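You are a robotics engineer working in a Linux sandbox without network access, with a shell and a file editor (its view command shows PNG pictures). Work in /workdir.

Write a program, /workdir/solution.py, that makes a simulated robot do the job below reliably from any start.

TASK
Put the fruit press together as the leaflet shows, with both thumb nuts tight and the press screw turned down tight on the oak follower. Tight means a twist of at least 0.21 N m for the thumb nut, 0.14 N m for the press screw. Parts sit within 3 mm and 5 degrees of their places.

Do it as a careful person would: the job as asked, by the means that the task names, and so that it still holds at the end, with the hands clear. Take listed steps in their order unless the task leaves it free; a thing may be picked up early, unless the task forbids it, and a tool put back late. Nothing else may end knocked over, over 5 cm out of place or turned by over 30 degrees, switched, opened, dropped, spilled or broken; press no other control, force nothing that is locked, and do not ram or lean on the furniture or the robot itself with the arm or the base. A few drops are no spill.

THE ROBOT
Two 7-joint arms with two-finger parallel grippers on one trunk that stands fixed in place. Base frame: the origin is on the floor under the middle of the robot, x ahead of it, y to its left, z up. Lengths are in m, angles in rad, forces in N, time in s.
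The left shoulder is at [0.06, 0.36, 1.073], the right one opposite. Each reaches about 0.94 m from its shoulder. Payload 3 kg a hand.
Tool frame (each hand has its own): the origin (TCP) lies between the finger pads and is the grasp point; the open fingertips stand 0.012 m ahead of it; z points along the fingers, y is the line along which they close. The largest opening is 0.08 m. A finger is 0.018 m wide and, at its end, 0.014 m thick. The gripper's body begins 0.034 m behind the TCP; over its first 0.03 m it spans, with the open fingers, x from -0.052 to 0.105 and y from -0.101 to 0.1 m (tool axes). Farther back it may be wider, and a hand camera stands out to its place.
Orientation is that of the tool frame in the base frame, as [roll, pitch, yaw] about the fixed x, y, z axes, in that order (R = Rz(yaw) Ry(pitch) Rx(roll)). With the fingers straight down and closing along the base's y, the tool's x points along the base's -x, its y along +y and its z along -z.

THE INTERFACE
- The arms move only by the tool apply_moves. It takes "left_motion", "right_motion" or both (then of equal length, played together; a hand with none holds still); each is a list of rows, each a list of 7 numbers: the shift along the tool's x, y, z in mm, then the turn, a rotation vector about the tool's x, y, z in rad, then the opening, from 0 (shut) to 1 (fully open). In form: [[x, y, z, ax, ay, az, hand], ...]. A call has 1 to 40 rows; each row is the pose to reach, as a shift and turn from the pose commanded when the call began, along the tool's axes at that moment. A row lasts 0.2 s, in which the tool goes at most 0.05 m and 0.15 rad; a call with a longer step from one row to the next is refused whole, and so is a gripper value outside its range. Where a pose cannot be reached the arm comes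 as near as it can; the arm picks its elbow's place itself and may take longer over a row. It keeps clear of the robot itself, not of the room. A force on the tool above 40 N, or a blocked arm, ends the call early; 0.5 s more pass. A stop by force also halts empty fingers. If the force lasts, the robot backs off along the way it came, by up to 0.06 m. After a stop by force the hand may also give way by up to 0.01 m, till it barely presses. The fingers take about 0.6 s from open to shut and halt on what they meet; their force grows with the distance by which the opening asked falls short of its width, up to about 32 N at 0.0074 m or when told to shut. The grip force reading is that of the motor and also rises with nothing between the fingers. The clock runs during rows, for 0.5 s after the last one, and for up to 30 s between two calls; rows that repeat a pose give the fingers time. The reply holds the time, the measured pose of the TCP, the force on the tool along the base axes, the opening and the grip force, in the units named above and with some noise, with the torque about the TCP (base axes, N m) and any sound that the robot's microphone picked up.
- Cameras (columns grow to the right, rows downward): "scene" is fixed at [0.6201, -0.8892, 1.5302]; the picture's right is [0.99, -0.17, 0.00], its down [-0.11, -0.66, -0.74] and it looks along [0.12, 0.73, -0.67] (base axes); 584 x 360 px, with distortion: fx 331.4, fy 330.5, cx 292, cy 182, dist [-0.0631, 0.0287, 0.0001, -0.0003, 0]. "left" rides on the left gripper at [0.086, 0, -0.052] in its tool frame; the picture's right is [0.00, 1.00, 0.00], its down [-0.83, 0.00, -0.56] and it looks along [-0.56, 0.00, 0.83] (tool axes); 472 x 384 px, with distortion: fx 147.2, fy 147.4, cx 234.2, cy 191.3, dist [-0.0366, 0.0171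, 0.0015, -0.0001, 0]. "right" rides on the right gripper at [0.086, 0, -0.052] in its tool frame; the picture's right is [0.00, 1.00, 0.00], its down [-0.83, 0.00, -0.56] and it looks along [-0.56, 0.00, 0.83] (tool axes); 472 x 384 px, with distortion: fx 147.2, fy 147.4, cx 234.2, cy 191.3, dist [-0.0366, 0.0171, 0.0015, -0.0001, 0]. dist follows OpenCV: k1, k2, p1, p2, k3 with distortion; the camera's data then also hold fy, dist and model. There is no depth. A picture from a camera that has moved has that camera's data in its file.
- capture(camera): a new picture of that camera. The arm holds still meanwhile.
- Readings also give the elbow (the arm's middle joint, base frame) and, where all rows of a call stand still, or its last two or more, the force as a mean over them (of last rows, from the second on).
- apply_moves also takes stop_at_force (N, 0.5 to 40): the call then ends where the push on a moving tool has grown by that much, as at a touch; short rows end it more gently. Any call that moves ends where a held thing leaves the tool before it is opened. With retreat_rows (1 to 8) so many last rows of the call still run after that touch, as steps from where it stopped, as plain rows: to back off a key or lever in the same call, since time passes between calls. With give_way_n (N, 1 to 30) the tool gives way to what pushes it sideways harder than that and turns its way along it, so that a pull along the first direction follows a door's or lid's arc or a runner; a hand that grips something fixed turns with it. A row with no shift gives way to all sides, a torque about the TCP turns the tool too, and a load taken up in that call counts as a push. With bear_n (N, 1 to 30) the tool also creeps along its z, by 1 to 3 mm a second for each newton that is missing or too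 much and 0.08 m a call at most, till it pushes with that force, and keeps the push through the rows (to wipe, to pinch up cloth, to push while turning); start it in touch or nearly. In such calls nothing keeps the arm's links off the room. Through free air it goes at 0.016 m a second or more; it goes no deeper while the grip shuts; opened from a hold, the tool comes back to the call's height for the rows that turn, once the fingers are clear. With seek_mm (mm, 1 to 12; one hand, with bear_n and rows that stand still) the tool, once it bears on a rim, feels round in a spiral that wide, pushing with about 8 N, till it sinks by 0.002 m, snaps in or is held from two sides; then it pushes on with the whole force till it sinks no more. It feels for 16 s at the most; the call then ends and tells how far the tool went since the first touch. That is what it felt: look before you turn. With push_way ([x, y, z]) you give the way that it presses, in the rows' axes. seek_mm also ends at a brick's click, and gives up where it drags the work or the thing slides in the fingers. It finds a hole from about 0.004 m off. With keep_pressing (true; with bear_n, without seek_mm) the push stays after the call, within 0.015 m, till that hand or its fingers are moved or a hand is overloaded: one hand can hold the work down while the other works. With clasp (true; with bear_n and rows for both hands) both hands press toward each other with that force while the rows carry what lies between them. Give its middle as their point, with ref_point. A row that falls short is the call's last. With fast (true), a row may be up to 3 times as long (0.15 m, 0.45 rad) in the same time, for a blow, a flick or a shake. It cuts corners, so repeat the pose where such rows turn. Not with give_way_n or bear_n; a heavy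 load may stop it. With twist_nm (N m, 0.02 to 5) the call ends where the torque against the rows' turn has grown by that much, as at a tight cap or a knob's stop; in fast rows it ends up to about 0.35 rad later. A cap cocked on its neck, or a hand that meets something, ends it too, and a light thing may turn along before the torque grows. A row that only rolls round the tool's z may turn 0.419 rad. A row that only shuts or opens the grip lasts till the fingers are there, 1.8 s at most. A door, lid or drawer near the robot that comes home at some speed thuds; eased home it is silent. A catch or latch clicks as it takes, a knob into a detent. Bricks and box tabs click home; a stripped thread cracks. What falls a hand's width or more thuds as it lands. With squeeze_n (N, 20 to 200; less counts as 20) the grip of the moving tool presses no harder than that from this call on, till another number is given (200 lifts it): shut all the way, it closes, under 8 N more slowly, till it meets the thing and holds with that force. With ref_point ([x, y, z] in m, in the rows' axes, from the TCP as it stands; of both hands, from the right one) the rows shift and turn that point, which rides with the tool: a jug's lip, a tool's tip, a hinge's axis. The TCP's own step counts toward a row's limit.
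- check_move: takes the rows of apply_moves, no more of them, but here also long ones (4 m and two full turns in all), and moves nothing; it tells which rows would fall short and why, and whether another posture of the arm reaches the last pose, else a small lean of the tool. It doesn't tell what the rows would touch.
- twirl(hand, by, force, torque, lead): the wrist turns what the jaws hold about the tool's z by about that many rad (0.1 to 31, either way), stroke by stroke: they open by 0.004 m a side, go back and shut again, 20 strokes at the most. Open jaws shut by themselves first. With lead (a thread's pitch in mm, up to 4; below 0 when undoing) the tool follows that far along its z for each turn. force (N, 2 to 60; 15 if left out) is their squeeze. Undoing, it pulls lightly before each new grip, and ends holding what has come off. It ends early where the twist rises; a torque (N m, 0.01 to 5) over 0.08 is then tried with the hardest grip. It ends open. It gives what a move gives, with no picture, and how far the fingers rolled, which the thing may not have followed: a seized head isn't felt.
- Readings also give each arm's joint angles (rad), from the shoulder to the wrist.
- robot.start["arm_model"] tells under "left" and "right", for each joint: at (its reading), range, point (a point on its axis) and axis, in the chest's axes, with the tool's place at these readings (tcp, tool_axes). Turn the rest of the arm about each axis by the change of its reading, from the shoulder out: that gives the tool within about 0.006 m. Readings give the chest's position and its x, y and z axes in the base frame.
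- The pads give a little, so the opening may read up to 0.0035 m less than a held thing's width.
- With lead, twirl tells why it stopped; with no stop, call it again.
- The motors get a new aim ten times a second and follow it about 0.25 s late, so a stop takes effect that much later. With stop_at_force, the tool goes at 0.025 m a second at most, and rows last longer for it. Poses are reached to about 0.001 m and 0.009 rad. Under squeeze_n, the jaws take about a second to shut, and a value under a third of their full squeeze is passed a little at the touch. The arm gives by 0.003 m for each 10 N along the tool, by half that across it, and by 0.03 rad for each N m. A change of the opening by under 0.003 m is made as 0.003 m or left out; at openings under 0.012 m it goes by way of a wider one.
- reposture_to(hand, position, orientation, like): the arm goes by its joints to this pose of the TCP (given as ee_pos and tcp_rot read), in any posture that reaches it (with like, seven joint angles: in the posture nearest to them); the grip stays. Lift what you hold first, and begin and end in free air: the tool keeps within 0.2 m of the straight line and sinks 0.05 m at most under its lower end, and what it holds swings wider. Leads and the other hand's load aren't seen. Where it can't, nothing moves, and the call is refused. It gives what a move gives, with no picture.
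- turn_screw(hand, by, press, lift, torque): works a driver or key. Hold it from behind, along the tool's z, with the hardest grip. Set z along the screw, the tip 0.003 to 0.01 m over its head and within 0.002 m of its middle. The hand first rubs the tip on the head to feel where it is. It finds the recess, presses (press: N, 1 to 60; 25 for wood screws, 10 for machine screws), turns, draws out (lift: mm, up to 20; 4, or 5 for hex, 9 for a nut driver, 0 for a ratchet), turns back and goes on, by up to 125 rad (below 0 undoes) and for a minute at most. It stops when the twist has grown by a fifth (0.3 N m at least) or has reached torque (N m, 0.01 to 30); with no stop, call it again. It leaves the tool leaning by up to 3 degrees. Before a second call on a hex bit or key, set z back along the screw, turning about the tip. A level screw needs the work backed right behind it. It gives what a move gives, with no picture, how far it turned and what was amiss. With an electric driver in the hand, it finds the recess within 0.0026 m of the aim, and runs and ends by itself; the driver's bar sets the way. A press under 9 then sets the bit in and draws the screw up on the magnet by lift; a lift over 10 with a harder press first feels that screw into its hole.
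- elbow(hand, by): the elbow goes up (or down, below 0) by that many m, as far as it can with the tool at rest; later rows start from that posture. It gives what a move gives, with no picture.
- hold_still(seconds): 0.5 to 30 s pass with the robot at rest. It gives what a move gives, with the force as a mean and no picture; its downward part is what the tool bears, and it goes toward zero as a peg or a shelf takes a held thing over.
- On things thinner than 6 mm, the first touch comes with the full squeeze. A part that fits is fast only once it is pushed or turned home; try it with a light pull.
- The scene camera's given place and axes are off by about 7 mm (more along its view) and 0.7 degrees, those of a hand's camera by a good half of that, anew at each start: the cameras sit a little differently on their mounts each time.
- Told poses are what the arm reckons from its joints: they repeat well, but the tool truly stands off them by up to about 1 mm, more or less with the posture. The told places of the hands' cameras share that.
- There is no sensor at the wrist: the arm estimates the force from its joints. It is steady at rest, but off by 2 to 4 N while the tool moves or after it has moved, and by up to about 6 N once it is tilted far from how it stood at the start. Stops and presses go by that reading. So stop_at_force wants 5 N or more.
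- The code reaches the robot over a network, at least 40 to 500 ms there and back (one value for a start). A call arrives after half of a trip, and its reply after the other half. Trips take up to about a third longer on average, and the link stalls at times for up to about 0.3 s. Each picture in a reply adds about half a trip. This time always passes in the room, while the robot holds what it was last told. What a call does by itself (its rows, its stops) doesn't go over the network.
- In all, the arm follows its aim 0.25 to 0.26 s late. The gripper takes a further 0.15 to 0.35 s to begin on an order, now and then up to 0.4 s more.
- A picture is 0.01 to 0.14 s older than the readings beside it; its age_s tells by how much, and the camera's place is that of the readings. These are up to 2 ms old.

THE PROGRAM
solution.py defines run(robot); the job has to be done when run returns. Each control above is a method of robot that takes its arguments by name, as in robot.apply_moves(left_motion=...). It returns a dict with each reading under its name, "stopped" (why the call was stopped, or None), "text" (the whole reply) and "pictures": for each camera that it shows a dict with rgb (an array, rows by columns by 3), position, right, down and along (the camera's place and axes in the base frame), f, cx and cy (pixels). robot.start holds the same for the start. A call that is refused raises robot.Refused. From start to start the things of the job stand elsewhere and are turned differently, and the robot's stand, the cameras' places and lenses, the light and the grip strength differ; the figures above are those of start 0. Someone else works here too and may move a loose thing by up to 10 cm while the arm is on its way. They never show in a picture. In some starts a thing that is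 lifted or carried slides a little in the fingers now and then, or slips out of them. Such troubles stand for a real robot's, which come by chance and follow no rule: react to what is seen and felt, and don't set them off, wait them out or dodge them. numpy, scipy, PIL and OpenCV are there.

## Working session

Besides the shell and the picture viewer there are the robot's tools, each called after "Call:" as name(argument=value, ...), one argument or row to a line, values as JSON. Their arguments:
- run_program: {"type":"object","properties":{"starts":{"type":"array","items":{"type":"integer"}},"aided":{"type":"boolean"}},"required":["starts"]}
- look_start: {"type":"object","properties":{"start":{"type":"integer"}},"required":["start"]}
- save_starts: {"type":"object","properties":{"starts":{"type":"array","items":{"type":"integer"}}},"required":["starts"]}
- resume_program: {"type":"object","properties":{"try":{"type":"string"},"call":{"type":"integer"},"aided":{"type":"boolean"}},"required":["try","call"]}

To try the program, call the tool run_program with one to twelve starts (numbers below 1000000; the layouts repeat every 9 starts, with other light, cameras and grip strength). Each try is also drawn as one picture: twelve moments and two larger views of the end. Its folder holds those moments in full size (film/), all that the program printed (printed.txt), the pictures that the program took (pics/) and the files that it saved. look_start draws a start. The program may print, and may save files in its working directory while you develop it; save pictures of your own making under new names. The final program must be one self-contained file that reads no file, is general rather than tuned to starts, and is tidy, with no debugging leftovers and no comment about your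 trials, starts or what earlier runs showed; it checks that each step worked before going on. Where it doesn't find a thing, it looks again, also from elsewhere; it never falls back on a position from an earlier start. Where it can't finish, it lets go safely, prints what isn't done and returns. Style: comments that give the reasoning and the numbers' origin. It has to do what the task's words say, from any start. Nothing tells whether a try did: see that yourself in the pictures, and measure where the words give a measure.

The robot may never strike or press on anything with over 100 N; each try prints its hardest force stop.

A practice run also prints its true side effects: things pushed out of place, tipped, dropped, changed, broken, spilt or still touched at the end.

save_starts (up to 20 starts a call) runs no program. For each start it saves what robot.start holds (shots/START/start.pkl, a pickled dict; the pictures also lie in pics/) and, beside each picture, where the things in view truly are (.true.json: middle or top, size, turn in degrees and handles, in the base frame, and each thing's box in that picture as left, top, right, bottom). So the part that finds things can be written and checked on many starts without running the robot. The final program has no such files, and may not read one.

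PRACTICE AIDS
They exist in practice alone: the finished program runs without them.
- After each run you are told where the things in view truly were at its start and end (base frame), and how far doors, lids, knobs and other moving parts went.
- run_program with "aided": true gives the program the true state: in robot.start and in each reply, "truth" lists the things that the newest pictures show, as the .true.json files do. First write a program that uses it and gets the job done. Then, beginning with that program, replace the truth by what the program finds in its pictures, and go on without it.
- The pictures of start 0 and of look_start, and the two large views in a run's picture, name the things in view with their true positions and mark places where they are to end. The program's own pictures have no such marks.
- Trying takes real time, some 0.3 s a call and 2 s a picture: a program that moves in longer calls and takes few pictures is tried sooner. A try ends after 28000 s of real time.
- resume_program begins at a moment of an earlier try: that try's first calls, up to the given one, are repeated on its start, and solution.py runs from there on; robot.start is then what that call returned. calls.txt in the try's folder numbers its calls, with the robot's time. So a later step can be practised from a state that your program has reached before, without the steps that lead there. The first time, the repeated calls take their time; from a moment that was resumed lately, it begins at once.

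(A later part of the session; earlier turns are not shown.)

```bash
cd /workdir; cat src/d_arm.py src/e_bench.py
```

```text
# ----------------------------------------------------------------------------------------------
# The arms. A stance is [x, y, z, yaw, lean toward x, lean toward y]: unlike a pose, it tells which
# way round the wrist is wound. At yaw 0 the camera is on the robot's side of the fingers.
# ----------------------------------------------------------------------------------------------

FULL_OPENING, FINGERTIP = 0.08, 0.012


class Mishap(Exception):
    """Something went wrong that another attempt may mend."""


class Trouble(Exception):
    """The job cannot be finished."""


def tool_pose(stance):
    return frame(stance[:3], turn=(stance[5], -stance[4], 0)) @ frame(yaw=stance[3]) @ FINGERS_DOWN


def stance_of(pose, near_yaw):
    fingers = pose[:3, 2]
    lean = unit(fingers[:2]) * np.arctan2(length(fingers[:2]), -fingers[2])
    yaw = bearing(-(frame(turn=(-lean[1], lean[0], 0)) @ pose)[:3, 0])
    return np.r_[pose[:3, 3], yaw + TURN * np.round((near_yaw - yaw) / TURN), lean]


def raised(stance, by):
    return stance + np.r_[0, 0, by, 0, 0, 0]


def between(start, end, step):
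    """The stances of the rows from one stance to another; a row may turn by 0.15 rad at most."""
    change = end - start
    count = int(np.ceil(max(length(change[:3]) / step, (abs(change[3]) + length(change[4:])) / 0.14, 1)))
    return [start + change * k / count for k in range(1, count + 1)]


class Arm:
    """One arm, its camera, and the part that it holds."""

    def __init__(self, robot, side):
        self.robot, self.side, self.reply = robot, side, robot.start
        self.sign = 1 if side == 'left' else -1
        self.shoulder = np.add(robot.start['chest position'], (0.06, 0.36 * self.sign, 0))
        self.eye = Eye()
        self.opening = min(self.width, FULL_OPENING)
        self.load = None  # the part in the fingers, with its pose in the tool frame
        self.load_width = 0.0
        self.adopt_reading()

    @property
    def pose(self):
        turn = Rotation.from_euler('xyz', self.reply[f'{self.side}_tcp_rot']).as_rotvec()
        return frame(self.reply[f'{self.side}_ee_pos'], turn=turn)

    @property
    def width(self):
        return self.reply[f'{self.side}_gripper_width']

    @property
    def held(self):
        return self.load.at(self.pose @ self.load.pose)

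    @property
    def drift(self):
        """How far the tool stands from where it was told to."""
        return stance_of(self.pose, self.aim[3]) - self.aim

    @property
    def swivel(self):
        """How far the upper arm is turned about itself; rows let that creep up till the shoulder is at its stop."""
        return abs(self.reply[f'{self.side}_joint angles'][2])

    def adopt_reading(self):
        """Rows count from the pose last commanded, which is kept in aim; after a halt that is the pose read."""
        wrist = self.reply[f'{self.side}_joint angles'][6]
        self.aim = stance_of(self.pose, self.azimuth(self.pose[:3, 3]) + self.sign * wrist)

    def azimuth(self, place):
        return bearing(place[:3] - self.shoulder)

    def distance(self, place):
        return length((place[:3] - self.shoulder)[:2])

    def nearest(self, poses):
        return min(poses, key=lambda pose: self.distance(pose[:3, 3]))

    def easy_yaw(self, place):
        """The yaw at which the last joint is in the middle of its range of 2.86 rad either way."""
        return self.azimuth(place) - self.sign * TURN / 8

    def stance_for(self, pose):
        return stance_of(pose, self.easy_yaw(pose[:3, 3]))

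    def stance_to_hold(self, pose):
        return self.stance_for(pose @ inverse(self.load.pose))

    def knuckle(self, pose):
        """The pose of the sixth joint: 0.207 m behind the TCP, and 0.088 m aside toward the shoulder."""
        wrist, fingers = pose[:3, 3] - 0.207 * pose[:3, 2], pose[:3, 2]
        axis = unit(np.cross(fingers, self.shoulder - wrist))
        aside = np.cross(axis, fingers)
        return np.vstack([np.c_[fingers, aside, axis, wrist + 0.088 * aside], [0, 0, 0, 1]])

    def slack(self, pose):
        """The reach to spare: stretched, the arm holds that joint 0.719 m out, of which 0.01 m are not used."""
        return 0.709 - length(self.knuckle(pose)[:3, 3] - self.shoulder)

    def within_reach(self, stance):
        """The stance, drawn toward the shoulder as far as need be."""
        for _ in range(4):
            short = max(0.0, -self.slack(tool_pose(stance)))
            stance = stance - np.r_[short * heading(self.azimuth(stance)), 0, 0, 0]
        return stance

    def play(self, stances, **options):
        """Plays rows through these stances; returns why they were stopped, or None."""
        while stances:
            # A call takes 40 rows, and a rotation vector tells less than half a turn.
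            turned = [abs(s[3] - self.aim[3]) + length(s[4:] - self.aim[4:]) for s in stances[:40]]
            count = next((k for k, turn in enumerate(turned) if turn > 2.8), len(turned))
            moves = [inverse(tool_pose(self.aim)) @ tool_pose(stance) for stance in stances[:count]]
            rows = [np.r_[1000 * move[:3, 3], Rotation.from_matrix(move[:3, :3]).as_rotvec(),
                          self.opening / FULL_OPENING].tolist() for move in moves]
            self.reply = self.robot.apply_moves(**{f'{self.side}_motion': rows}, **options)
            stopped, start = self.reply['stopped'], self.aim
            self.aim, stances = stances[count - 1], stances[count:]
            if stopped and "row's line" in stopped:
                way = unit((self.aim - start)[:3])
                self.aim = self.aim + np.r_[way * (way @ self.drift[:3]), 0, 0, 0]
            elif stopped:
                self.adopt_reading()
            if self.load and self.width < self.load_width - 0.005:
                name, self.load = self.load.name, None
                raise Mishap(f'the {name} slipped out of the fingers')
            if stopped:
                return stopped
        return None

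    def go(self, *path, step=0.04):
        """Moves through free air and tells whether it got there. The repeated last row lets the arm settle."""
        stances = [self.aim]
        for stance in path:
            stances += between(stances[-1], stance, step)
        stopped = self.play(stances[1:] + stances[-1:])
        if stopped:
            raise Mishap(f'the {self.side} hand was stopped on its way: {stopped}')
        short = max(length(self.drift[:3]) / 0.002, length(self.drift[3:]) / 0.02)
        if short > 1:
            self.adopt_reading()
        return short < 3

    def feel(self, goal, *careful, force=7):
        """Goes down till it touches or arrives; tells whether it touched. A stop comes 0.25 s late, so within
        4 mm of the heights given as careful the rows are 1.5 mm long, which adds 6 N at most."""
        stances, start = [], self.aim
        drop, gone = start[2] - goal[2], 0.0
        while gone < drop:
            near = any(-0.004 < start[2] - gone - height < 0.008 for height in careful)
            gone = min(drop, gone + (0.0015 if near else 0.005))
            stances.append(start + (goal - start) * gone / drop)
        return self.play(stances, stop_at_force=force) is not None

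    def rub(self, goal):
        """Moves sideways while bearing down with 8 N."""
        down = (-tool_pose(self.aim)[2, :3]).tolist()
        self.play([self.aim] * 4 + between(self.aim, goal, 0.003), bear_n=8, push_way=down)
        self.adopt_reading()

    def straighten(self, goal):
        """Goes by the joints to an upright stance at yaw 0, with the elbow up as it is when the robot starts."""
        turn = -self.sign * float(self.azimuth(goal))
        self.reply = self.robot.reposture_to(hand=self.side, position=goal[:3].tolist(), orientation=[np.pi, 0, np.pi],
                                             like=[turn, 0, 0, 2.2, 0, 1, turn])
        self.adopt_reading()

    def set_fingers(self, opening):
        self.opening = opening
        self.play([self.aim])

    def twirl(self, by, torque, lead):
        """Screws in what is between the fingers, which end open; tells whether the torque was reached."""
        self.reply = self.robot.twirl(hand=self.side, by=by, force=60, torque=torque, lead=lead)
        self.opening = min(self.width, FULL_OPENING)
        self.adopt_reading()
        return 'torque asked for' in (self.reply['stopped'] or '')

    def look(self):
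        picture = self.robot.capture(camera=self.side)['pictures'][self.side]
        return View(picture, self.eye, Thing('fingers', finger_shape(self.width), self.pose))


# ----------------------------------------------------------------------------------------------
# The bench and what stands on it
# ----------------------------------------------------------------------------------------------

# Where parts wait in their holders: name of the part and its pose on the holder.
BERTHS = {'rack': [('stave', frame((*slot, RACK_FLOOR))) for slot in RACK_SLOTS],
          'stand': [('sleeve', frame((x, 0, STAND_TOP))) for x in STAND_PEGS] + [('press screw', frame((STAND_SCREW, 0, 0)))]}
SHAPES = {'base': BASE, 'rack': RACK, 'stand': STAND, **{name: kind.shape for name, kind in KINDS.items()}}
ON_BENCH = ['rack', 'rack', 'stand', 'hoop', 'drain disc', 'follower', 'crossbar', 'thumb nut', 'thumb nut']
# How far a search has to turn each of them to meet all its looks.
TURNS = {'base': TURN / 2, 'rack': TURN / 4, 'stand': TURN / 2, 'crossbar': TURN / 4, 'stave': TURN / 4, 'press screw': TURN / 12}


class Bench:
    """All that is known of the work place."""

    def __init__(self):
        self.height = 0.74  # a usual bench; only the first search relies on it
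        self.things = []
        self.front = None  # a pose on the front edge, with x pointing across the bench
        self.ends = None  # how far along that edge the bench has been seen

    def named(self, name):
        return [thing for thing in self.things if thing.name == name]

    @property
    def base(self):
        return self.named('base')[0]

    def loose(self, name):
        return [thing for thing in self.named(name) if thing not in self.base.riders]

    def seated(self, name):
        return [thing for thing in self.base.riders if thing.name == name]

    def lacks(self, name):
        return len(self.named(name)) < len(KINDS[name].seats)

    def holder_of(self, part):
        return next((thing for thing in self.things if part in thing.riders), None)

    def apart_from(self, thing):
        return [other for other in self.things if other is not thing.original and other not in thing.riders]

    def add(self, thing, holder=None):
        self.things.append(thing)
        if holder:
            holder.riders.append(thing)
        return thing

    def remove(self, thing):
        for rider in list(thing.riders):
            self.remove(rider)
        if self.holder_of(thing):
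            self.holder_of(thing).riders.remove(thing)
        self.things.remove(thing)

    def set_height(self, height):
        for thing in self.things:
            thing.pose = shifted(thing.pose, (height - self.height) * UP)
        self.height = height

    def points(self):
        return np.vstack([thing.skin for thing in self.things] + [[[0, 0, self.height]]])

    def gap_under(self, shape, pose):
        return (shape.corners @ pose[2, :3]).min() + pose[2, 3] - self.height

    def gap_round(self, part, enough):
        """How near a part comes to the other things; below 0 it is sunk in one."""
        return min(thing.shape.gap(carry(inverse(thing.pose), part.skin), enough) for thing in self.apart_from(part))

    def find(self, name, views, middle, half):
        """Looks for one more thing of this name that stands on the bench; a holder may be full or empty."""
        thing = Thing(name, SHAPES[name], frame(self.height * UP))
        full = [Thing(part, SHAPES[part], thing.pose @ berth) for part, berth in BERTHS.get(name, [])]
        for thing.riders in [full, []] if full else [[]]:
            pose, mark = search(views, thing.laden(), self.things, middle, half, TURNS.get(name, 0))
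            if mark > FOUND:
                self.take_stock(self.add(Thing(name, thing.shape, pose)), views)
                return True
        return False

    def take_stock(self, holder, views):
        """Sees which berths of a holder are taken."""
        for part, berth in BERTHS.get(holder.name, []):
            self.add(Thing(part, SHAPES[part], holder.pose @ berth), holder)
        for rider in list(holder.riders):
            if self.turn_in_berth(rider, views) < STILL_THERE:
                self.remove(rider)

    def turn_in_berth(self, part, views):
        """Scores a part in its berth. Only the screw is free to turn there, and is turned as the pictures show."""
        pose, mark = match(views, part, self.things, 0.002, TURN / 12 * (part.shape is SCREW), 0.001)
        part.pose = shifted(pose, part.place - pose[:3, 3])
        return mark

    def in_sight(self, thing, views):
        return share_in_sight(views, thing.laden(), self.apart_from(thing)) > 0.25

    def follow(self, thing, views):
        """Looks for a thing and its riders within the 0.1 m by which someone may move it."""
        whole, others, turn = thing.laden(), self.apart_from(thing), TURNS.get(thing.name, 0)
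        stayed = settle(views, whole, others, 0.008, min(turn, 0.1))
        went = search(views, whole, others, whole.skin.mean(0), (0.13, 0.13), turn)
        # Two good finds that do not overlap are two things, and this one has stayed.
        another = stayed[1] > FOUND and length(went[0][:3, 3] - thing.place) > 0.8 * np.ptp(thing.shape.skin[:, 0])
        pose, mark = went if went[1] > max(FOUND, stayed[1] + 0.03) and not another else stayed
        if mark > STILL_THERE:
            thing.move_to(pose)
        return mark > STILL_THERE

    def refresh(self, views, place):
        """Brings up to date what stands round a place, so that it is not taken for a missing part."""
        for thing in self.things:
            if not self.holder_of(thing) and length((thing.place - place)[:2]) < 0.25 and self.in_sight(thing, views):
                self.follow(thing, views)
        for name in BERTHS:
            if len(self.named(name)) < ON_BENCH.count(name):
                self.find(name, views, place, (0.2, 0.2))

    def vacancies(self, name):
        """The empty berths and seats for a kind of part: holder and pose."""
        spots = [(holder, holder.pose @ berth) for holder in self.things
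                 for part, berth in BERTHS.get(holder.name, []) if part == name]
        spots += [(self.base, seat) for seat in self.base.pose @ KINDS[name].seats]
        return [(holder, pose) for holder, pose in spots
                if all(length((rider.place - pose[:3, 3])[:2]) > 0.01 for rider in holder.riders if rider.name == name)]

    def hunt(self, name, views, middle, half, *hints):
        """Looks for a part that may have fallen in any way; returns the likeliest and its worth."""
        part, relief = Thing(name, SHAPES[name], np.eye(4)), Relief(self.height, self.things)
        clues = [Clues(view, part.shape, self.things, self.top_in(view)) for view in views]

        def proof(twin):
            """The score, in full only if half of the part can show, with up to 0.1 more or less for the clues."""
            return (score(views, twin, self.things) * min(1, 2 * share_in_sight(views, twin, self.things))
                    + np.clip(sum(clue.likeness(twin.pose[None])[0] for clue in clues) / 100, -0.1, 0.1))

        def worth(twin):
            """The proof, less for floating, for sinking in and, the wider the part, for having turned over."""
            skin, sunk = twin.skin, -self.gap_round(twin, -0.002) - 0.002
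            turned = np.ptp(part.shape.skin[:, 0]) ** 2 * (righted(twin).tilt > TURN / 3)
            return (proof(twin) - 10 * max(0, relief.clearance(skin) - 0.001) - 40 * turned
                    - 50 * max(0, self.height - 0.001 - skin[:, 2].min()) - 30 * min(sunk, 0.005))

        standing, _ = search(views, part.at(frame(self.height * UP)), self.things, middle, (half, half), TURNS.get(name, 0))
        berthed = [part.at(pose) for _, pose in self.vacancies(name) if length((pose[:3, 3] - middle)[:2]) < half]
        caught = sorted((rock(views, twin, self.things) for twin in berthed), key=proof)[-2:]
        rough = [*hints, *caught, part.at(standing), *guess(clues, part, relief, middle, half)[:8]]
        best = max((sharpen(views, twin, self.things) for twin in rough), key=worth)
        floors = {self.height, max(self.height, relief.tops[relief.cells(best.middle)] - 1e-5)}
        laid = sorted((twin for floor in floors for twin in lay_out(views, best, self.things, floor)), key=worth)[-3:]
        best = max((sharpen(views, twin, self.things) for twin in [best, *laid]), key=worth)
        # A pose with all six freedoms always fits a little better, and is the less likely.
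        found = [(best, worth(best) - 0.05), (laid[-1], worth(laid[-1]))]
        for twin in berthed:
            self.turn_in_berth(twin, views)
            found.append((twin, proof(twin)))
        return max(found, key=lambda hit: hit[1])

    def adopt(self, part):
        """Adds a part that was hunted down: to its holder if it has fallen into a berth or onto a seat."""
        part, kind = righted(part), KINDS[part.name]
        if part.name not in TURNS:
            # A round part is told with its y level, so that a grip across it can be level too.
            part.pose = part.pose @ frame(yaw=bearing(part.pose[2]))
        for holder, pose in self.vacancies(part.name):
            off = part.place - pose[:3, 3]
            if part.tilt < 0.1 and length(off[:2]) < 0.003 and abs(off[2]) < (kind.guided if kind.lead else 0.003):
                return self.add(Thing(part.name, part.shape, shifted(part.pose, off * (-1, -1, 0))), holder)
        return self.add(Thing(part.name, part.shape, part.pose))

    def top_in(self, view):
        """Which pixels of a picture look at the bench's grey top."""
        pixels = np.dstack(np.meshgrid(np.arange(view.size[0]), np.arange(view.size[1])))
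        rays = np.insert((pixels - view.centre) / view.focal, 2, 1, 2) @ view.pose[:3, :3].T
        spots = view.pose[:3, 3] + rays * (self.height - view.pose[2, 3]) / np.minimum(rays[..., 2:], -1e-3)
        return (abs(self.depth(spots) - 0.2) < 0.17) & (self.ends[0] < spots[..., 1]) & (spots[..., 1] < self.ends[1])

    def find_front(self, views):
        """The bench's front edge: its wooden trim is 0.025 m wide, and behind that the grey begins."""
        xs, ys = np.arange(0.4, 0.9, 0.004), self.base.place[1] + span(0.65, 0.025)
        grid = np.dstack([*np.meshgrid(xs, ys), np.full((len(ys), len(xs)), self.height)])
        grey = np.zeros(grid.shape[:2], bool)
        for view in views:
            pixels, inside = view.pixels(carry(inverse(view.pose), grid))
            grey |= inside & (lookup(view.colours[GREY], pixels) > 0.5)
        runs = grey[:, :-2] & grey[:, 1:-1] & grey[:, 2:]
        slope, start = siegelslopes(xs[runs.argmax(1)][runs.any(1)], ys[runs.any(1)])
        self.front = frame((start - 0.025, 0, self.height), -np.arctan(slope))
        self.ends = ys[runs.any(1) & (abs(xs[runs.argmax(1)] - start - slope * ys) < 0.02)][[0, -1]]

    def depth(self, points):
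        """How far points lie behind the front edge."""
        return carry(inverse(self.front), points)[..., 0]

    def free_places(self, part, shoulder):
        """Places to which a part can be moved as it lies, each with the poses that fit there; the roomy and
        near ones first. They keep to the bench's first 0.33 m: farther back stand the leaflet and whatever else."""
        others = cKDTree(np.vstack([thing.skin[:, :2] for thing in self.apart_from(part)]))
        grid = product(np.arange(0.08, 0.3, 0.03), np.arange(self.ends[0] + 0.06, self.ends[1] - 0.06, 0.03), [0])
        places, middle, told = carry(self.front, list(grid)), part.middle, []
        merit = np.minimum(others.query(places[:, :2])[0], 0.1) - 0.2 * length(places - shoulder)
        for place in places[np.argsort(-merit)]:
            if any(length(place - other) < 0.05 for other in told):
                continue
            twins = [part.at(frame(place * (1, 1, 0), yaw) @ shifted(part.pose, middle * (-1, -1, 0))) for yaw in ANY_YAW]
            poses = [twin.pose for twin in twins if abs(self.depth(twin.skin) - 0.175).max() < 0.155
                     and others.query(twin.skin[::3, :2])[0].min() > 0.025]
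            if poses:
                told.append(place)
                yield place, poses


# ----------------------------------------------------------------------------------------------
# Choosing grips
# ----------------------------------------------------------------------------------------------

LEAST_ROOM = 0.003  # between the hand's body and anything else; the fingers make do with half of it


class Site:
    """Rates the poses of one hand at a spot to which it comes straight down."""

    def __init__(self, arm, bench, place, rise, part=None, opening=None):
        self.arm, self.bench, self.rise = arm, bench, rise
        others = np.vstack([thing.skin for thing in (bench.apart_from(part) if part else bench.things)])
        self.body_points = self.swept(np.vstack([others, part.skin]) if part else others, place, 0.3)
        self.fingers = None if opening is None else finger_shape(opening)
        if self.fingers:
            self.finger_points = self.swept(others, place, 0.15)

    def swept(self, points, place, radius):
        """What the hand passes on its way down is in its way as if it reached down to the bench."""
        points = points[length((points - place)[:, :2]) < radius]
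        points = np.vstack([points - drop * UP for drop in np.arange(0, 0.13, 0.02)])
        points = points[points[:, 2] > self.bench.height + 0.005]
        return points[np.unique(np.round(points / (0.003, 0.003, 0.005)), axis=0, return_index=True)[1]]

    def rate(self, pose):
        """Up to 1 for room round the hand, up to 0.5 for reach to spare, less for a wound wrist; -inf if unfit."""
        room = min(0.02, self.bench.gap_under(BODY, pose))
        if room < LEAST_ROOM or (self.fingers and self.bench.gap_under(self.fingers, pose) < 0.0012):
            return -np.inf
        stance = self.arm.stance_for(pose)
        twist = abs(stance[3] - self.arm.easy_yaw(stance))
        slack = min(self.arm.slack(pose), self.arm.slack(shifted(pose, self.rise * UP)))
        if slack < 0 or twist > 2.5:
            return -np.inf
        room = BODY.gap(carry(inverse(pose), self.body_points), room)
        room = KNUCKLES[self.arm.side].gap(carry(inverse(self.arm.knuckle(pose)), self.body_points), room)
        if self.fingers:
            room = min(room, 2 * self.fingers.gap(carry(inverse(pose), self.finger_points), 0.01))
        return 1.3 - 0.006 / room + min(slack, 0.025) / 0.05 - 0.03 * twist ** 2 if room > LEAST_ROOM else -np.inf


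def fingertip_poses(arm, spot, leans, yaws, asides=(0,)):
    """Poses that set the shut fingertips on a spot, with the fingers pointing away from the shoulder or aside."""
    return [frame(spot + 0.009 * np.sin(lean) * UP, arm.azimuth(spot) + aside) @ frame(turn=(0, -lean, 0))
            @ frame(FINGERTIP * UP, yaw) @ FINGERS_DOWN for lean, yaw, aside in product(leans, yaws, asides)]


def best_of(options, rate):
    marks = [rate(option) for option in options]
    return options[int(np.argmax(marks))], max(marks)


@dataclass
class Plan:
    """An arm takes a part with a grip, and brings it to a goal."""

    mark: float = -np.inf
    arm: Arm = None
    part: Thing = None
    grip: np.ndarray = None
    width: float = 0.0
    opening: float = 0.0
    goal: np.ndarray = None

    def __bool__(self):
        return bool(np.isfinite(self.mark))


def plan_seat(arm, bench, part, seat):
    """The best grip with which this arm can take a part and lower it onto a seat.

    The part is symmetric, so only the hand's lean and offset have to be the same at both ends;
    the plan's goal is the seat, turned as it suits the hand there.
    """
    kind = KINDS[part.name]
    source = Site(arm, bench, part.middle, 0.05, part, kind.opening)
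    target = Site(arm, bench, seat[:3, 3], kind.entry - kind.last + 0.018, part.at(seat))
    best = Plan()
    for lean in sorted(span(0.9, 0.075), key=abs):
        # No grip rates over 3, so the search ends when the lean alone costs more than is to be won.
        if best.mark > 3 - 1.5 * abs(lean):
            break
        for offset in kind.offsets:
            grips = [grip_at(kind.floor, yaw, lean, offset) for yaw in kind.yaws]
            first, first_mark = best_of(grips, lambda grip: source.rate(part.pose @ grip) - slant(part.pose @ grip))
            if np.isfinite(first_mark):
                second, second_mark = best_of(grips, lambda grip: target.rate(shifted(seat, kind.last * UP) @ grip))
                mark = first_mark + second_mark - 1.5 * abs(lean)
                if mark > best.mark:
                    best = Plan(mark, arm, part, first, kind.width, kind.opening, seat @ second @ inverse(first))
    return best


def slant(pose):
    """What it costs that the fingers do not close level; beyond 30 degrees they cannot come from above."""
    return abs(pose[2, 1]) if abs(pose[2, 1]) < 0.5 and pose[2, 2] < -0.45 else np.inf


def pinches(arm, bench, part):
    """All the ways in which this arm can take a part as it lies, as plans without a goal."""
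    kind = KINDS[part.name]
    for floor, width, yaws in (kind.floor, kind.width, kind.yaws), *kind.pinches:
        opening = width + kind.opening - kind.width
        site = Site(arm, bench, part.middle, 0.05, part, opening)
        for yaw, lean, offset in product(yaws, span(TURN / 2, 0.1), kind.offsets):
            pose = part.pose @ grip_at(floor, yaw, lean, offset)
            # On a low part the pads' corners have to do, so the hand may stay up to 0.01 m higher.
            for lift in np.arange(0, 0.011, 0.002) if np.isfinite(slant(pose)) else []:
                mark = site.rate(shifted(pose, lift * UP)) - slant(pose) - 40 * lift
                if np.isfinite(mark):
                    yield Plan(mark, arm, part, inverse(part.pose) @ shifted(pose, lift * UP), width, opening)
                    break


def lies(bench, plan):
    """The ways in which a part held so can be laid on the bench, the more upright the better."""
    part, across = plan.part, plan.grip[:3, 1]
    for down in part.shape.rests[(abs(part.shape.rests @ across) < 0.15) & (part.shape.rests @ plan.grip[:3, 2] > 0.3)]:
        down = unit(down - across * (down @ across))
        tilt = righted(part.resting(down, 0)).tilt
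        # A part lower than 0.035 m may be let go a little askew, and rocks into place.
        for skew in span(0.2, 0.1) if np.ptp(part.shape.corners @ down) < 0.035 else [0]:
            pose = part.resting(Rotation.from_rotvec(skew * across).apply(down), bench.height).pose
            room = min(0.02, bench.gap_under(BODY, pose @ plan.grip))
            if room > LEAST_ROOM and (KINDS[part.name].stands or tilt > 1):
                steep = -(pose @ plan.grip)[2, 2] - (part.pose @ plan.grip)[2, 2]
                yield replace(plan, mark=plan.mark - 0.006 / room - 4 * tilt - 2 * abs(skew) + 3 * steep, goal=pose)


def landings(bench, plan):
    """The plan, with its goal moved to free places of the bench at which the hand has room too."""
    part = plan.part.at(plan.goal)
    for place, poses in bench.free_places(part, plan.arm.shoulder):
        site = Site(plan.arm, bench, place, 0.05, part, plan.opening)
        plans = [replace(plan, mark=site.rate(pose @ plan.grip), goal=pose) for pose in poses]
        yield from sorted(filter(None, plans), key=lambda landing: -landing.mark)[:9:2]


def slides(arm, bench, part):
    """The ways in which this arm can slide a part by 0.04 m and turn it a little, with the shut fingers
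    on its near or far end. Those rate best that leave it clear of the rest, and nearer to the shoulder."""
    skin, ahead, least = part.skin, heading(arm.azimuth(part.place)), bench.gap_round(part, 0) - 0.001
    for way in ahead, -ahead:
        end = skin[skin @ way < (skin @ way).min() + 0.022]
        spot = np.r_[end[:, :2].mean(0), end[:, 2].max()]
        site = Site(arm, bench, spot, 0.05, part, 0.0)
        poses = [pose for pose in fingertip_poses(arm, spot, np.arange(0, 0.8, 0.07), ANY_YAW[::3], span(1, 0.5))
                 if np.isfinite(site.rate(pose) - slant(pose))]
        for shift, yaw in product(circle(0.04, count=16, phase=bearing(ahead)), span(0.35, 0.35)) if poses else []:
            move = frame(spot + shift, yaw) @ frame(-spot)
            slid = part.at(move @ part.pose)
            room = bench.gap_round(slid, 0.005)
            if room > least and bench.depth(slid.middle) > 0.03:
                pose, mark = best_of(poses, lambda pose: site.rate(pose) + site.rate(move @ pose) - 3 * slant(pose))
                yield Plan(mark + 500 * room - 50 * arm.distance(spot + shift) - abs(yaw), arm, part,
                           inverse(part.pose) @ pose, goal=slid.pose)
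```

```bash
cd /workdir; sed -n 1,300p src/f_job.py
```

```text
# ----------------------------------------------------------------------------------------------
# The job
# ----------------------------------------------------------------------------------------------

# Where a part is tried, one after the other, if it comes down on a rim. The pictures are good to about
# 1.2 mm along the camera's view (x) and 0.7 mm across it, and the tightest fit leaves 0.5 mm all round.
TRIES = np.vstack([np.zeros((2, 3))] + [circle(0.0009 * ring, count=6 * ring) for ring in (1, 2, 3, 4)])
TRIES = TRIES[np.argsort(length(TRIES / (1.2, 0.7, 1)))[:44]]
SEATED = 0.0022  # a touch is good to about 1 mm, and the task allows 3 mm
ATTEMPTS = 15  # at one step; standing a fallen part up can take several


class Job:
    def __init__(self, robot):
        self.arms = [Arm(robot, 'left'), Arm(robot, 'right')]
        self.bench = Bench()
        self.busy = None  # the arm that is over the bench; the other one is parked
        self.plan = Plan()  # by which the last part was taken
        self.trail = []  # that part, in the poses in which it has been or was to be
        self.base_lost = False  # whether the last picture failed to show the base
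        self.dice = np.random.default_rng(0)  # so that a second attempt is not the same as the first
        self.steps = [('find the parts and draw the base within reach of both hands', self.prepare)]
        for name, kind in KINDS.items():
            count = len(kind.seats)
            for verb, step in [('put in', self.install)] + [('tighten', self.tighten)] * (kind.lead > 0):
                self.steps += [(f'{verb} {name} {k + 1} of {count}', partial(step, name, k)) for k in range(count)]

    def work(self):
        """Takes the steps in the leaflet's order, each till it tells that it is done."""
        while self.steps:
            task, step = self.steps[0]
            for _ in range(ATTEMPTS):
                try:
                    if step():
                        break
                except Mishap as mishap:
                    print(f'{task}: {mishap}')
            else:
                raise Trouble(f'{ATTEMPTS} attempts have failed')
            self.steps.pop(0)

    # Getting about

    def nearest_first(self, place):
        return sorted(self.arms, key=lambda arm: arm.distance(place))

    def approach(self, arm, goal, opening=None):
        """Brings an arm as near to a stance as it can come; tells whether it got there."""
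        if self.busy and (self.busy is not arm or (arm.swivel > 1.2 and not arm.load)):
            self.park(self.busy)
        self.busy = arm
        if self.cross(arm, goal, opening):
            return True
        # Rows can lead into a posture from which they get no further; parking undoes that.
        self.park(arm)
        return self.cross(arm, goal)

    def travel(self, arm, goal, opening=None):
        if not self.approach(arm, goal, opening):
            raise Mishap(f'the {arm.side} arm falls short')

    def park(self, arm):
        """Takes an arm aside, off the bench and out of the other one's way."""
        rest = np.r_[0.5, 0.5 * arm.sign, self.bench.height + 0.31, 0, 0, 0]
        if not self.cross(arm, rest) or arm.swivel > 0.6:
            arm.straighten(rest)

    def cross(self, arm, goal, opening=None):
        """Straight up, over all that stands near the way with 0.025 m to spare, and straight down.

        The fingers take a new opening only when they are up. Tells whether the arm got there.
        """
        solid = np.vstack([BODY.corners, FINGERTIP * UP] + ([arm.load.skin] if arm.load else []))
        points, start, level = self.bench.points(), arm.aim, 0.0
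        for stance in [start, *between(start, goal, 0.04)]:
            top = points[length((points - stance[:3])[:, :2]) < 0.18, 2].max(initial=self.bench.height)
            level = max(level, top + 0.025 + stance[2] - carry(tool_pose(stance), solid)[:, 2].min())

        def way(*corners):
            return [arm.within_reach(stance) for a, b in zip(corners, corners[1:]) if length(b - a)
                    for stance in between(a, b, 0.036)]

        climb, drop = max(0, level - start[2]), max(0, level - goal[2])
        upward = way(start, raised(start, min(climb, 0.012)), raised(start, climb))
        onward = way(raised(start, climb), raised(goal, drop), goal)[:-1]
        if opening not in (None, arm.opening):
            if upward:
                arm.go(*upward, step=0.048)
            upward, arm.opening = [], opening
        return arm.go(*upward, *onward, goal, step=0.048)

    def look_round(self, place, height):
        """Pictures of a place from three sides, with the hand at a height over the bench or as little higher as it must."""
        arm, views = self.nearest_first(place)[0], []
        relief = Relief(self.bench.height, self.bench.things, 0.03)
        solid = np.vstack([BODY.skin, finger_shape(FULL_OPENING).skin])
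        for turn in 1.4, -0.2, -1.8:
            yaw = arm.easy_yaw(place) + arm.sign * turn
            stance = np.r_[(place - 0.02 * heading(yaw))[:2], self.bench.height + height, yaw, 0, 0]
            while relief.clearance(carry(tool_pose(arm.within_reach(stance)), solid)) < 0.02:
                stance = raised(stance, 0.01)
            self.approach(arm, arm.within_reach(stance), FULL_OPENING)
            views.append(arm.look())
        return views

    # Making ready

    def prepare(self):
        self.bench = bench = Bench()
        overviews = []
        for arm in self.arms:
            arm.opening = FULL_OPENING
            arm.go(raised(arm.aim, max(0, bench.height + 0.25 - arm.aim[2])),
                   np.r_[0.62, 0.36 * arm.sign, bench.height + 0.31, 0, 0, 0])
            overviews.append(arm.look())
        self.park(self.arms[1])
        # The base is looked for wherever both hands could get at it.
        shared = np.array([0.76, 0, bench.height])
        closer = (view for y in (0.15, -0.15) for view in self.look_round(shared + (0, y, 0), 0.27))
        if not any(bench.find('base', [view], shared, (0.22, 0.35)) for view in chain(overviews, closer)):
            raise Mishap('the base is not to be seen')
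        bench.find_front(overviews)
        sights = {}
        for arm in self.arms:
            sights[arm] = self.sight_base(arm)
            self.approach(arm, np.r_[0.76, bench.base.place[1] + 0.38 * arm.sign, bench.height + 0.26, 0, 0, 0])
            overviews.append(arm.look())
        arm = self.nearest_first(bench.base.place)[0]
        self.touch_well(arm)
        for views in sights.values():
            self.calibrate(views, 0)
        for name in ON_BENCH:
            bench.find(name, overviews, carry(bench.front, (0.19, bench.base.place[1], 0)), (0.24, 0.6))
        self.draw_base(arm)
        return True

    def sight_base(self, arm):
        """Four pictures of the base, with the hand turned and leant, show how its camera sits."""
        base, views = self.bench.base, []
        ahead = arm.azimuth(base.place)
        for turn, lean, back in (1.2, 0.3, 0.03), (0, 0, 0.07), (-1.4, 0, 0.06), (0, -0.25, 0.1):
            place = base.place - back * heading(ahead) + 0.255 * UP
            self.approach(arm, arm.within_reach(np.r_[place, ahead + arm.sign * turn, lean * heading(ahead)[:2]]))
            views.append(arm.look())
        base.pose = match(views, base, [], 0.02, 0.1)[0]
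        self.calibrate(views, 0.01)
        if min(score([view], base, []) for view in views) < 1.4 * FOUND:
            arm.eye.correction = np.eye(4)
            raise Mishap('the pictures of the base do not agree')
        return views

    def calibrate(self, views, height_spread):
        """The spreads of the camera are those that the task gives for a hand camera."""
        base = self.bench.base
        base.pose = fit(views, base, [], (0.01, 0.01, height_spread, 0, 0, 0.05),
                        eye_spread=(0.005, 0.005, 0.007, 0.008, 0.008, 0.008), reaches=(8, 6, 4, 3, 2, 1.5, 1.5))
        self.bench.height = base.place[2]

    def touch_well(self, arm):
        """Pictures give the height to 2 mm, a touch of the well's floor to a fraction of that."""
        base = self.bench.base
        yaw = np.arctan(base.pose[1, 0] / base.pose[0, 0])
        floor = np.r_[base.place + (-0.03, 0, WELL_FLOOR + FINGERTIP), yaw, 0, 0]
        self.travel(arm, raised(floor, 0.035), 0.0)
        if not arm.feel(raised(floor, -0.008), floor[2], floor[2] - 0.005) or abs(arm.pose[2, 3] - floor[2]) > 0.006:
            raise Mishap('the floor of the base is not where the pictures show it')
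        self.bench.set_height(self.bench.height + arm.pose[2, 3] - floor[2])
        arm.go(np.r_[floor[:2], arm.pose[2, 3] + 0.005, floor[3:]])

    def draw_base(self, arm):
        """With the fingers in the well, slides the base till each hand can stand upright over its axis.

        That is so within 0.77 m of the shoulder. The feet, 0.084 m long either way, stay on the bench.
        """
        bench, base = self.bench, self.bench.base
        others = cKDTree(np.vstack([thing.skin for thing in bench.apart_from(base)] + [np.zeros(3)]))

        def worth(shift):
            room = min(others.query(base.skin[::3] + share * shift, distance_upper_bound=0.02)[0].min() for share in (0.3, 0.6, 1))
            if shift.any() and (bench.depth(base.place + shift) < 0.095 or room < 0.008):
                return -np.inf
            return -max(0.72, *(each.distance(base.place + shift) for each in self.arms)) - 0.1 * length(shift)

        shift, _ = best_of([np.array([-x, x * slant, 0]) for x in np.arange(0, 0.2, 0.01) for slant in (0, -0.15, 0.15)], worth)
        if shift.any():
            # The fingers meet the wall 0.046 m from the axis, and under the 30 N of the pull they lag by 0.01 m.
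            start = np.r_[(base.place + 0.036 * unit(shift))[:2], arm.aim[2:]]
            end = start + np.r_[shift + 0.02 * unit(shift), 0, 0, 0]
            arm.go(start)
            arm.play(between(start, end, 0.0018))
            arm.go(arm.aim - np.r_[0.03 * unit(shift), 0, 0, 0], step=0.01)
            base.pose = shifted(base.pose, np.r_[(arm.aim - start)[:2], 0] + 0.01 * unit(shift))
        arm.go(raised(arm.aim, 0.1))
        arm.set_fingers(FULL_OPENING)
        if not bench.follow(base, [arm.look()]):
            raise Mishap('the base is not to be seen after the pull')

    # Finding a part and a way to take it

    def seek(self, name):
        """Looks for the missing parts of a kind: first where the last one has been, then along the bench."""
        bench = self.bench
        sweep = [carry(bench.front, (0.18, bench.base.place[1] + y, 0)) for y in (0, 0.25, 0.5, -0.25, -0.5)]
        for place in [trace.middle for trace in self.trail] + sweep:
            views = self.look_round(place, 0.24)
            bench.refresh(views, place)
            while bench.lacks(name):
                part, worth = bench.hunt(name, views, place, 0.2, *(trace for trace in self.trail if trace.name == name))
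                if worth > STILL_THERE:
                    # From close by, the part is confirmed and shows which way up it is.
                    height = part.skin[:, 2].max() - bench.height + 0.04 + 0.3 * np.ptp(part.skin, axis=0).max()
                    part, worth = bench.hunt(name, self.look_round(part.middle, height), part.middle, 0.02, part)
                if worth < FOUND:
                    break
                part = bench.adopt(part)
                if part in bench.base.riders:
                    self.press_home(part)
            else:
                return

    def choose(self, part):
        """The plan that brings a part to a free seat: to the one that suits it best as against the
        part that lies farthest from it, which is likely the other arm's."""
        bench = self.bench

        def plan_for(part, seat):
            return next(filter(None, (plan_seat(arm, bench, part, seat) for arm in self.nearest_first(part.place))), Plan())

        rival = max([part, *bench.loose(part.name)], key=lambda other: length(other.place - part.place))
        plans = filter(None, (plan_for(part, seat) for holder, seat in bench.vacancies(part.name) if holder is bench.base))
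        if self.nearest_first(rival.place) == self.nearest_first(part.place):
            # The tightest seat is best filled while its neighbours are empty.
            return min(plans, key=lambda plan: plan.mark, default=Plan())
        return max(plans, key=lambda plan: plan.mark - max(-3, plan_for(rival, plan.goal).mark), default=Plan())

    def plan_move(self, part, moves=2):
        """The plan that stands a part up or lays it elsewhere, so that one grip brings it to its seat
        after so many moves at the most."""
        bench = self.bench
        plans = [laid for arm in self.arms for plan in pinches(arm, bench, part) for laid in lies(bench, plan)]
        plans.sort(key=lambda plan: self.dice.normal(-plan.mark, 0.15))
        for plan in plans[:2] + plans[2:30:7]:
            for landing in islice(landings(bench, plan), 8):
                laid = righted(part.at(landing.goal))
                if self.choose(laid) or (moves > 1 and laid.tilt > 1 and self.plan_move(laid, moves - 1)):
                    return landing
        return Plan()

    def plan_clearing(self, part):
        """The plan that takes a seated stave out again, when another has fallen between them."""
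        bench = self.bench
        if part.name != 'stave' or length((part.middle - bench.base.place)[:2]) > ROD_SPAN:
            return Plan()
        nearest = sorted(bench.seated('stave'), key=lambda stave: length(stave.middle - part.middle))
        return next(filter(None, map(self.plan_move, nearest)), Plan())

    def plan_drag(self, part):
        """The plan that slides a part to where a hand can take it, or else nearer and into the open."""
        bench = self.bench
        plans = [plan for arm in self.arms for plan in slides(arm, bench, part) if plan]
        plans.sort(key=lambda plan: self.dice.normal(-plan.mark, 0.15))
        for plan in plans[:30]:
            if any(any(pinches(arm, bench, part.at(plan.goal))) for arm in self.arms):
                return plan
        if not plans:
            raise Trouble(f'the {part.name} is out of reach')
        return plans[0]

    # Handling a part

    def check_place(self, arm, part):
        """Looks whether a part, or the holder that it stands in, is still where it was. Where others hide it
        from here, the grip has to tell."""
        bench, views, middle = self.bench, [arm.look()], part.middle
        thing = bench.holder_of(part) or part
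        if thing is bench.base:
            self.check_base(views, part.place)
        elif bench.in_sight(thing, views) and not bench.follow(thing, views):
            bench.remove(thing)
            raise Mishap(f'the {thing.name} is no longer where it was')
        if length(part.middle - middle) > 0.012:
            raise Mishap(f'the {thing.name} has been moved')
        if thing is not part:
            bench.turn_in_berth(part, views)

    def drag(self, plan):
        """Slides a part under the shut fingers, whose rubber grips better than the bench."""
        arm, part = plan.arm, plan.part
        stance = arm.stance_for(part.pose @ plan.grip)
        self.trail = [part.at(plan.goal)]
        self.travel(arm, raised(stance, 0.04), 0.0)
        self.check_place(arm, part)
        self.bench.remove(part)
        arm.feel(raised(stance, -0.003), stance[2])
        arm.rub(arm.aim + stance_of(plan.goal @ plan.grip, stance[3]) - stance)
        arm.go(raised(arm.aim, 0.05))

    def take(self, plan):
```

```bash
cd /workdir; sed -n 300,600p src/f_job.py; ls; ls tries 2>/dev/null | tail -12
```

```text
    def take(self, plan):
        """Looks at a part from just above, grips it and checks the grip."""
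        arm, part = plan.arm, plan.part
        self.plan, self.trail = plan, [part]
        pose = part.pose @ plan.grip
        # The hand comes down between the planes of its pads, from where the fingertips clear the part.
        way = UP - pose[:3, 1] * pose[2, 1]
        clear = np.r_[way / way[2] * (part.skin[:, 2].max() + FINGERTIP + 0.005 - pose[2, 3]), 0, 0, 0]
        self.travel(arm, raised(arm.stance_for(pose) + clear, 0.02), plan.opening)
        self.check_place(arm, part)
        stance = stance_of(part.pose @ plan.grip, arm.aim[3]) - arm.drift
        arm.go(stance + clear)
        self.bench.remove(part)
        if not arm.feel(stance, force=10) or arm.pose[2, 3] < stance[2] + 0.003:
            arm.set_fingers(0.0)
        if abs(arm.width - plan.width) > 0.004:
            arm.set_fingers(plan.opening)
            arm.go(raised(stance + clear, 0.02))
            raise Mishap(f'the fingers did not close on the {part.name}')
        arm.load, arm.load_width = part.at(inverse(plan.grip)), arm.width

    def let_go(self, arm):
        arm.load = None
        arm.set_fingers(self.plan.opening)

    def set_down(self, arm, pose):
        """Puts the part in hand down on the bench, and leaves it to be looked at anew."""
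        part = arm.load.at(pose)
        self.trail.insert(0, part)
        self.travel(arm, raised(arm.stance_to_hold(pose), 0.045))
        self.measure_load(arm, [arm.look()])
        stance = stance_of(pose @ inverse(arm.load.pose), arm.aim[3]) - arm.drift
        arm.go(raised(stance, 0.04))
        arm.feel(raised(stance, -0.004), stance[2])
        self.let_go(arm)
        arm.go(raised(arm.aim, max(0, part.skin[:, 2].max() - arm.aim[2]) + 0.035))

    def put_back(self):
        if self.plan and self.plan.arm.load:
            self.set_down(self.plan.arm, self.plan.part.pose)

    def measure_load(self, arm, views):
        """Sees how the part sits in the fingers: about 1 mm to either side, and lower if it has slid."""
        held, pads, others = arm.held, arm.pose @ PADS, self.bench.things
        poses = variants(held.pose, frame(yaw=bearing(pads[:3, 1])),
                         [0], span(0.003, 0.0005), np.arange(0, -0.014, -0.0005), [0], [0], [0])
        shifts = poses[:, :3, 3] - held.place
        marks = scores(views, [view.visible(held, others) for view in views], poses) - (length(shifts[:, :2]) / 0.007) ** 2
        # The picture's own error reaches 2.5 mm, and a rounded edge may show anywhere on its rounding.
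        if -shifts[marks.argmax(), 2] > 0.0026 + held.shape.bevel:
            held = held.at(poses[marks.argmax()])
        arm.load.pose = inverse(arm.pose) @ fit(views, held, others, (0.0007, 0.0003, 0.0003, 0.003, 0.005, 0.003), pads)

    def measure_pivot(self, arm):
        """Sees how far the bar has turned between the pads, to 0.005 rad. Its height is left free in the fit
        only to take up the camera's error."""
        view, pads, edges = arm.look(), arm.pose @ PADS, Thing('edges', BAR_EDGES, arm.held.pose)
        poses = variants(edges.pose, pads, [0], [0], span(0.004, 0.001), [0], span(0.15, 0.01), [0])
        best = poses[scores([view], [view.visible(edges, [])], poses).argmax()]
        change = inverse(pads) @ fit([view], edges.at(best), [], (0, 0.001, 0.003, 0, 0.05, 0.01), pads) @ inverse(edges.pose) @ pads
        arm.load.pose = PADS @ frame(turn=(0, np.arcsin(change[0, 2]), 0)) @ inverse(PADS) @ arm.load.pose

    def check_base(self, views, place, *held):
        """Brings the base's pose up to date, most exactly at one place."""
        bench, base = self.bench, self.bench.base
        whole, others = base.laden(), [*bench.apart_from(base), *held]
        pose = fit(views, whole, others, (0.0015, 0.0015, 0, 0, 0, 0.002), frame(place), reaches=(4, 3, 2, 1.5))
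        self.base_lost = False
        if score(views, whole.at(pose), others) > STILL_THERE:
            base.move_to(pose)
        elif not bench.follow(base, views):
            self.base_lost = True
            raise Mishap('the base is not to be seen')

    # Putting a part in

    def hover(self, arm, pose):
        """Brings the part in hand over a pose on the base. As both are then measured in one picture,
        the camera's and the arm's errors drop out."""
        self.trail.append(arm.load.at(pose))
        self.travel(arm, raised(arm.stance_to_hold(pose), KINDS[arm.load.name].entry + 0.018))
        views = [arm.look()]
        self.measure_load(arm, views)
        self.check_base(views, arm.held.place, arm.held)

    def lower(self, arm, seat):
        """Lets the part in hand down till the other parts guide it; returns its height over the seat."""
        kind, base = KINDS[arm.load.name], self.bench.base

        def stance(height, aside=0):
            return arm.stance_to_hold(shifted(base.pose @ seat, height * UP + aside))

        def height():
            return (arm.held.pose - base.pose @ seat)[2, 3]

        self.hover(arm, base.pose @ seat)
        tries = list(carry(frame(yaw=arm.aim[3]), TRIES))
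        while tries:
            start = min(height(), kind.entry + 0.006)
            # A stave halts once more over its socket, for a picture from close by.
            goal = kind.mouth + 0.006 if start > kind.mouth + 0.03 else kind.last - 0.003
            arm.go(stance(start, tries[0]) - arm.drift)
            touched = arm.feel(raised(arm.aim, goal - start), *(stance(z)[2] for z in (kind.entry, kind.mouth, kind.last)))
            if height() < kind.guided:
                return height()
            if touched or goal < kind.mouth:
                arm.go(raised(arm.aim, max(kind.mouth - height(), 0) + 0.006))
                tries.pop(0)
            if tries and not tries[0].any():
                self.check_base([arm.look()], arm.held.place, arm.held)
        raise Mishap(f'the {arm.load.name} does not go in')

    def level_bar(self, arm):
        """Levels a bar that was taken askew: it may have fallen onto one rod, on which it locks till it is level."""
        low, high = sorted(carry(arm.held.pose, BAR_HOLES), key=lambda end: end[2])
        level = high[2]
        if level > self.bench.height + ROD_TOP - 0.004:
            # The free end lies on top of the other rod. It is swung till it is clear of that or drops onto it.
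            swung = arm.nearest(frame(low, yaw) @ shifted(arm.held.pose, -low) for yaw in (-0.16, 0.16))
            arm.play(between(arm.aim, arm.stance_to_hold(swung), 0.001), stop_at_force=10)
            level = max(low[2], self.bench.height + BAR_LEVEL)
        arm.go(arm.stance_to_hold(arm.held.resting(-UP, level).pose), step=0.001)

    def lower_bar(self, arm, seat):
        """Works the bar down both rods, past their tops and their shoulders; returns its height over the seat.

        If one end alone is caught, that is not felt: the bar pivots in the pads at 2.4 N, and would jam at
        0.09 rad. So it goes only 5 mm past each ledge, and a picture tells whether both ends have followed.
        """
        kind, base = KINDS['crossbar'], self.bench.base

        def offsets():
            return carry(inverse(base.pose @ seat) @ arm.held.pose, BAR_HOLES) - BAR_HOLES

        def stance(ends):
            turn = np.cross((1, 0, 0), ends[0] - ends[1]) / (2 * ROD_SPAN)
            return arm.stance_to_hold(base.pose @ seat @ frame(ends.mean(0), turn=turn))

        def sink(ledge):
            level = raised(arm.aim, ledge - offsets()[:, 2].mean())
            arm.feel(raised(level, -0.005), level[2])

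        if arm.held.tilt > 0.03:
            self.level_bar(arm)
        # Right over its seat, the bar would hide the base from the camera.
        self.hover(arm, arm.nearest(base.pose @ seat @ frame((0, y, 0)) for y in (-0.09, 0.09)))
        self.travel(arm, raised(arm.stance_to_hold(base.pose @ seat), kind.entry + 0.014))
        arm.go(raised(arm.aim, -0.008) - arm.drift)
        lean, shares = arm.aim[4:], np.linspace(0, 1, 41)[1:, None, None]
        for ledge in kind.entry, kind.mouth:
            sink(ledge)
            for rubs_left in range(8, -1, -1):
                self.measure_pivot(arm)
                ends = offsets()
                caught, threaded = ends[:, 2] > ledge - 0.0025, ends[:, 2] < kind.entry - 0.0025
                if not caught.any():
                    break
                if not rubs_left or length(arm.aim[4:] - lean) > 0.2:
                    raise Mishap('the crossbar does not go on')
                # One end at a time is pressed down and rubbed in a zigzag, of which the joints' friction swallows 1 to 2 mm.
                rubbed = np.arange(2) == rubs_left % 2 if caught.all() else caught
                goal = np.tile(threaded @ ends / max(threaded.sum(), 1), (2, 1))
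                goal[:, 2] = np.where(caught & ~rubbed, ends[:, 2] + 0.005, ledge - 0.005)
                sway = np.where(rubbed[:, None], (0.0025, 0.004, 0), (0.0025, 0, 0)) * self.dice.choice((-1.3, -1, 1, 1.3))
                arm.play([stance(row) for row in ends + shares * (goal - ends) + sway * np.sin(TURN * shares * (1, 5, 0))])
        sink(0)
        return offsets()[:, 2].max()

    def touch(self, spot, rise):
        """Presses the shut fingers down toward a spot with 20 N; returns how far above it they are held up."""
        for arm in self.nearest_first(spot):
            site = Site(arm, self.bench, spot, rise)
            pose, mark = best_of(fingertip_poses(arm, spot, (0, 0.1, 0.2, 0.3), ANY_YAW), lambda pose: site.rate(pose) - 30 * pose[2, 2])
            if np.isfinite(mark):
                stance = arm.stance_for(pose)
                self.travel(arm, raised(stance, rise), 0.0)
                arm.feel(raised(stance, -0.012), *stance[2] + np.arange(-0.012, rise, 0.01), force=20)
                return arm.pose[2, 3] - stance[2]
        raise Trouble('the press is out of reach')

    def press_home(self, part):
        """Presses a part without a thread onto its seat, round and round its pressing spots, till it is felt there."""
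        kind, heights = KINDS[part.name], []
        if kind.lead or not len(kind.tops):
            return
        for spot in list(carry(part.pose, kind.tops)) * len(kind.tops):
            heights.append(self.touch(spot, min(kind.guided, 0.015) + 0.006))
            if len(heights) >= len(kind.tops) and np.abs(heights[-len(kind.tops):]).max() < SEATED:
                return
        self.give_up_seat(part)

    def give_up_seat(self, part):
        """Leaves a part that is not where it was put to be looked for anew."""
        self.bench.remove(part)
        self.trail.insert(0, part)
        raise Mishap(f'the {part.name} is not on its seat')

    def put_in(self, plan):
        bench, name, kind = self.bench, plan.part.name, KINDS[plan.part.name]
        seat = inverse(bench.base.pose) @ plan.goal
        self.take(plan)
        height = (self.lower_bar if kind.shape is BAR else self.lower)(plan.arm, seat)
        self.let_go(plan.arm)
        pose = shifted(bench.base.pose @ seat, kind.last * UP if kind.lead else 0 * UP)
        part = bench.add(Thing(name, kind.shape, pose), bench.base)
        if abs(height) > SEATED:
            self.press_home(part)
        self.trail = []

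    def install(self, name, index):
        """Puts one more part of a kind on the base, or makes a move toward that; tells whether it is on."""
        bench = self.bench
        self.put_back()
        if self.base_lost:
            self.check_base(self.look_round(bench.base.place, 0.3), bench.base.place)
        if bench.lacks(name) and (self.trail or not bench.loose(name)):
            self.seek(name)
        if len(bench.seated(name)) > index:
            return True
        # Fallen parts come first, as they may lie on others. The holders are emptied from the left.
        parts = sorted(bench.loose(name), key=lambda part: (1, -part.place[1]) if bench.holder_of(part)
                       else (0, length(part.middle - bench.base.place)))
        if not parts:
            raise Trouble(f'no {name} is to be seen')
        for part in parts:
            if plan := self.choose(part):
                self.put_in(plan)
                break
            if plan := self.plan_move(part) or self.plan_clearing(part):
                self.take(plan)
                self.set_down(plan.arm, plan.goal)
                break
        else:
            self.drag(self.plan_drag(parts[0]))
        return len(bench.seated(name)) > index

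    def tighten(self, name, index):
        """Screws a part down till the twist stops the fingers, tries it once more, and feels that it is on its seat."""
        bench, kind = self.bench, KINDS[name]
        if not self.install(name, len(kind.seats) - 1):
            return False
        part = bench.seated(name)[index]
        arm = self.nearest_first(part.place)[0]
        site = Site(arm, bench, part.place, 0.03)
        grip, mark = best_of([grip_at(kind.floor, yaw, 0, 0) for yaw in kind.yaws], lambda grip: site.rate(part.pose @ grip))
        if not np.isfinite(mark):
            raise Trouble(f'no hand can stand upright over the {name}')
        rest = part.place[2] - bench.height - kind.seats[0][2, 3]  # of the way down to its seat
        self.travel(arm, raised(arm.stance_for(part.pose @ grip), 0.035), kind.opening)
        views = [arm.look()]
        self.check_base(views, part.place)
        if bench.turn_in_berth(part, views) < STILL_THERE:
            self.give_up_seat(part)
        # The fingertips keep 2 mm more from the bar than from the bench, as the tool may outrun the thread.
        stance = raised(stance_of(part.pose @ grip, arm.aim[3]), 0.002)
        arm.go(raised(stance, 0.027) - arm.drift)
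        arm.feel(stance - arm.drift, force=10)
        # Either thread has six turns at most. The wrist only estimates the torque, so it is asked for more
        # than the task's. The hand creeps by up to 0.5 mm a stroke, so it is set back after every four.
        for angle in range(11, 80, 11):
            if arm.twirl(11, kind.torque + 0.1, kind.lead):
                break
            arm.go(raised(np.r_[stance[:3], arm.aim[3], 0, 0], -min(rest, kind.lead / 1000 * angle / TURN)))
        # The check asks no more than a weak grip can hold. The fingers end a little wider than what they turned.
        tight = arm.twirl(1, kind.torque + 0.04, kind.lead) and arm.width > kind.width
        height = self.touch(carry(part.pose, kind.tops[0]) - rest * UP, kind.last + 0.008)
        part.pose = shifted(part.pose, (max(height, 0) - rest) * UP)
        if not tight or abs(height) > SEATED:
            raise Mishap(f'the {name} is not tight on its seat')
        return True

    def clear_away(self):
        self.put_back()
        for arm in self.arms:
            self.park(arm)


def run(robot):
    job = Job(robot)
    for stage in job.work, job.clear_away:
        try:
            stage()
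        except (Mishap, Trouble, robot.Refused) as trouble:
            print(f'Stopped: {trouble}.')
    if job.steps:
        print('Not done: ' + '; '.join(task for task, _ in job.steps) + '.')
dev
pics
runs
shots
solution.py
src
src_bak_027
src_bak_033
start0
tmp
```

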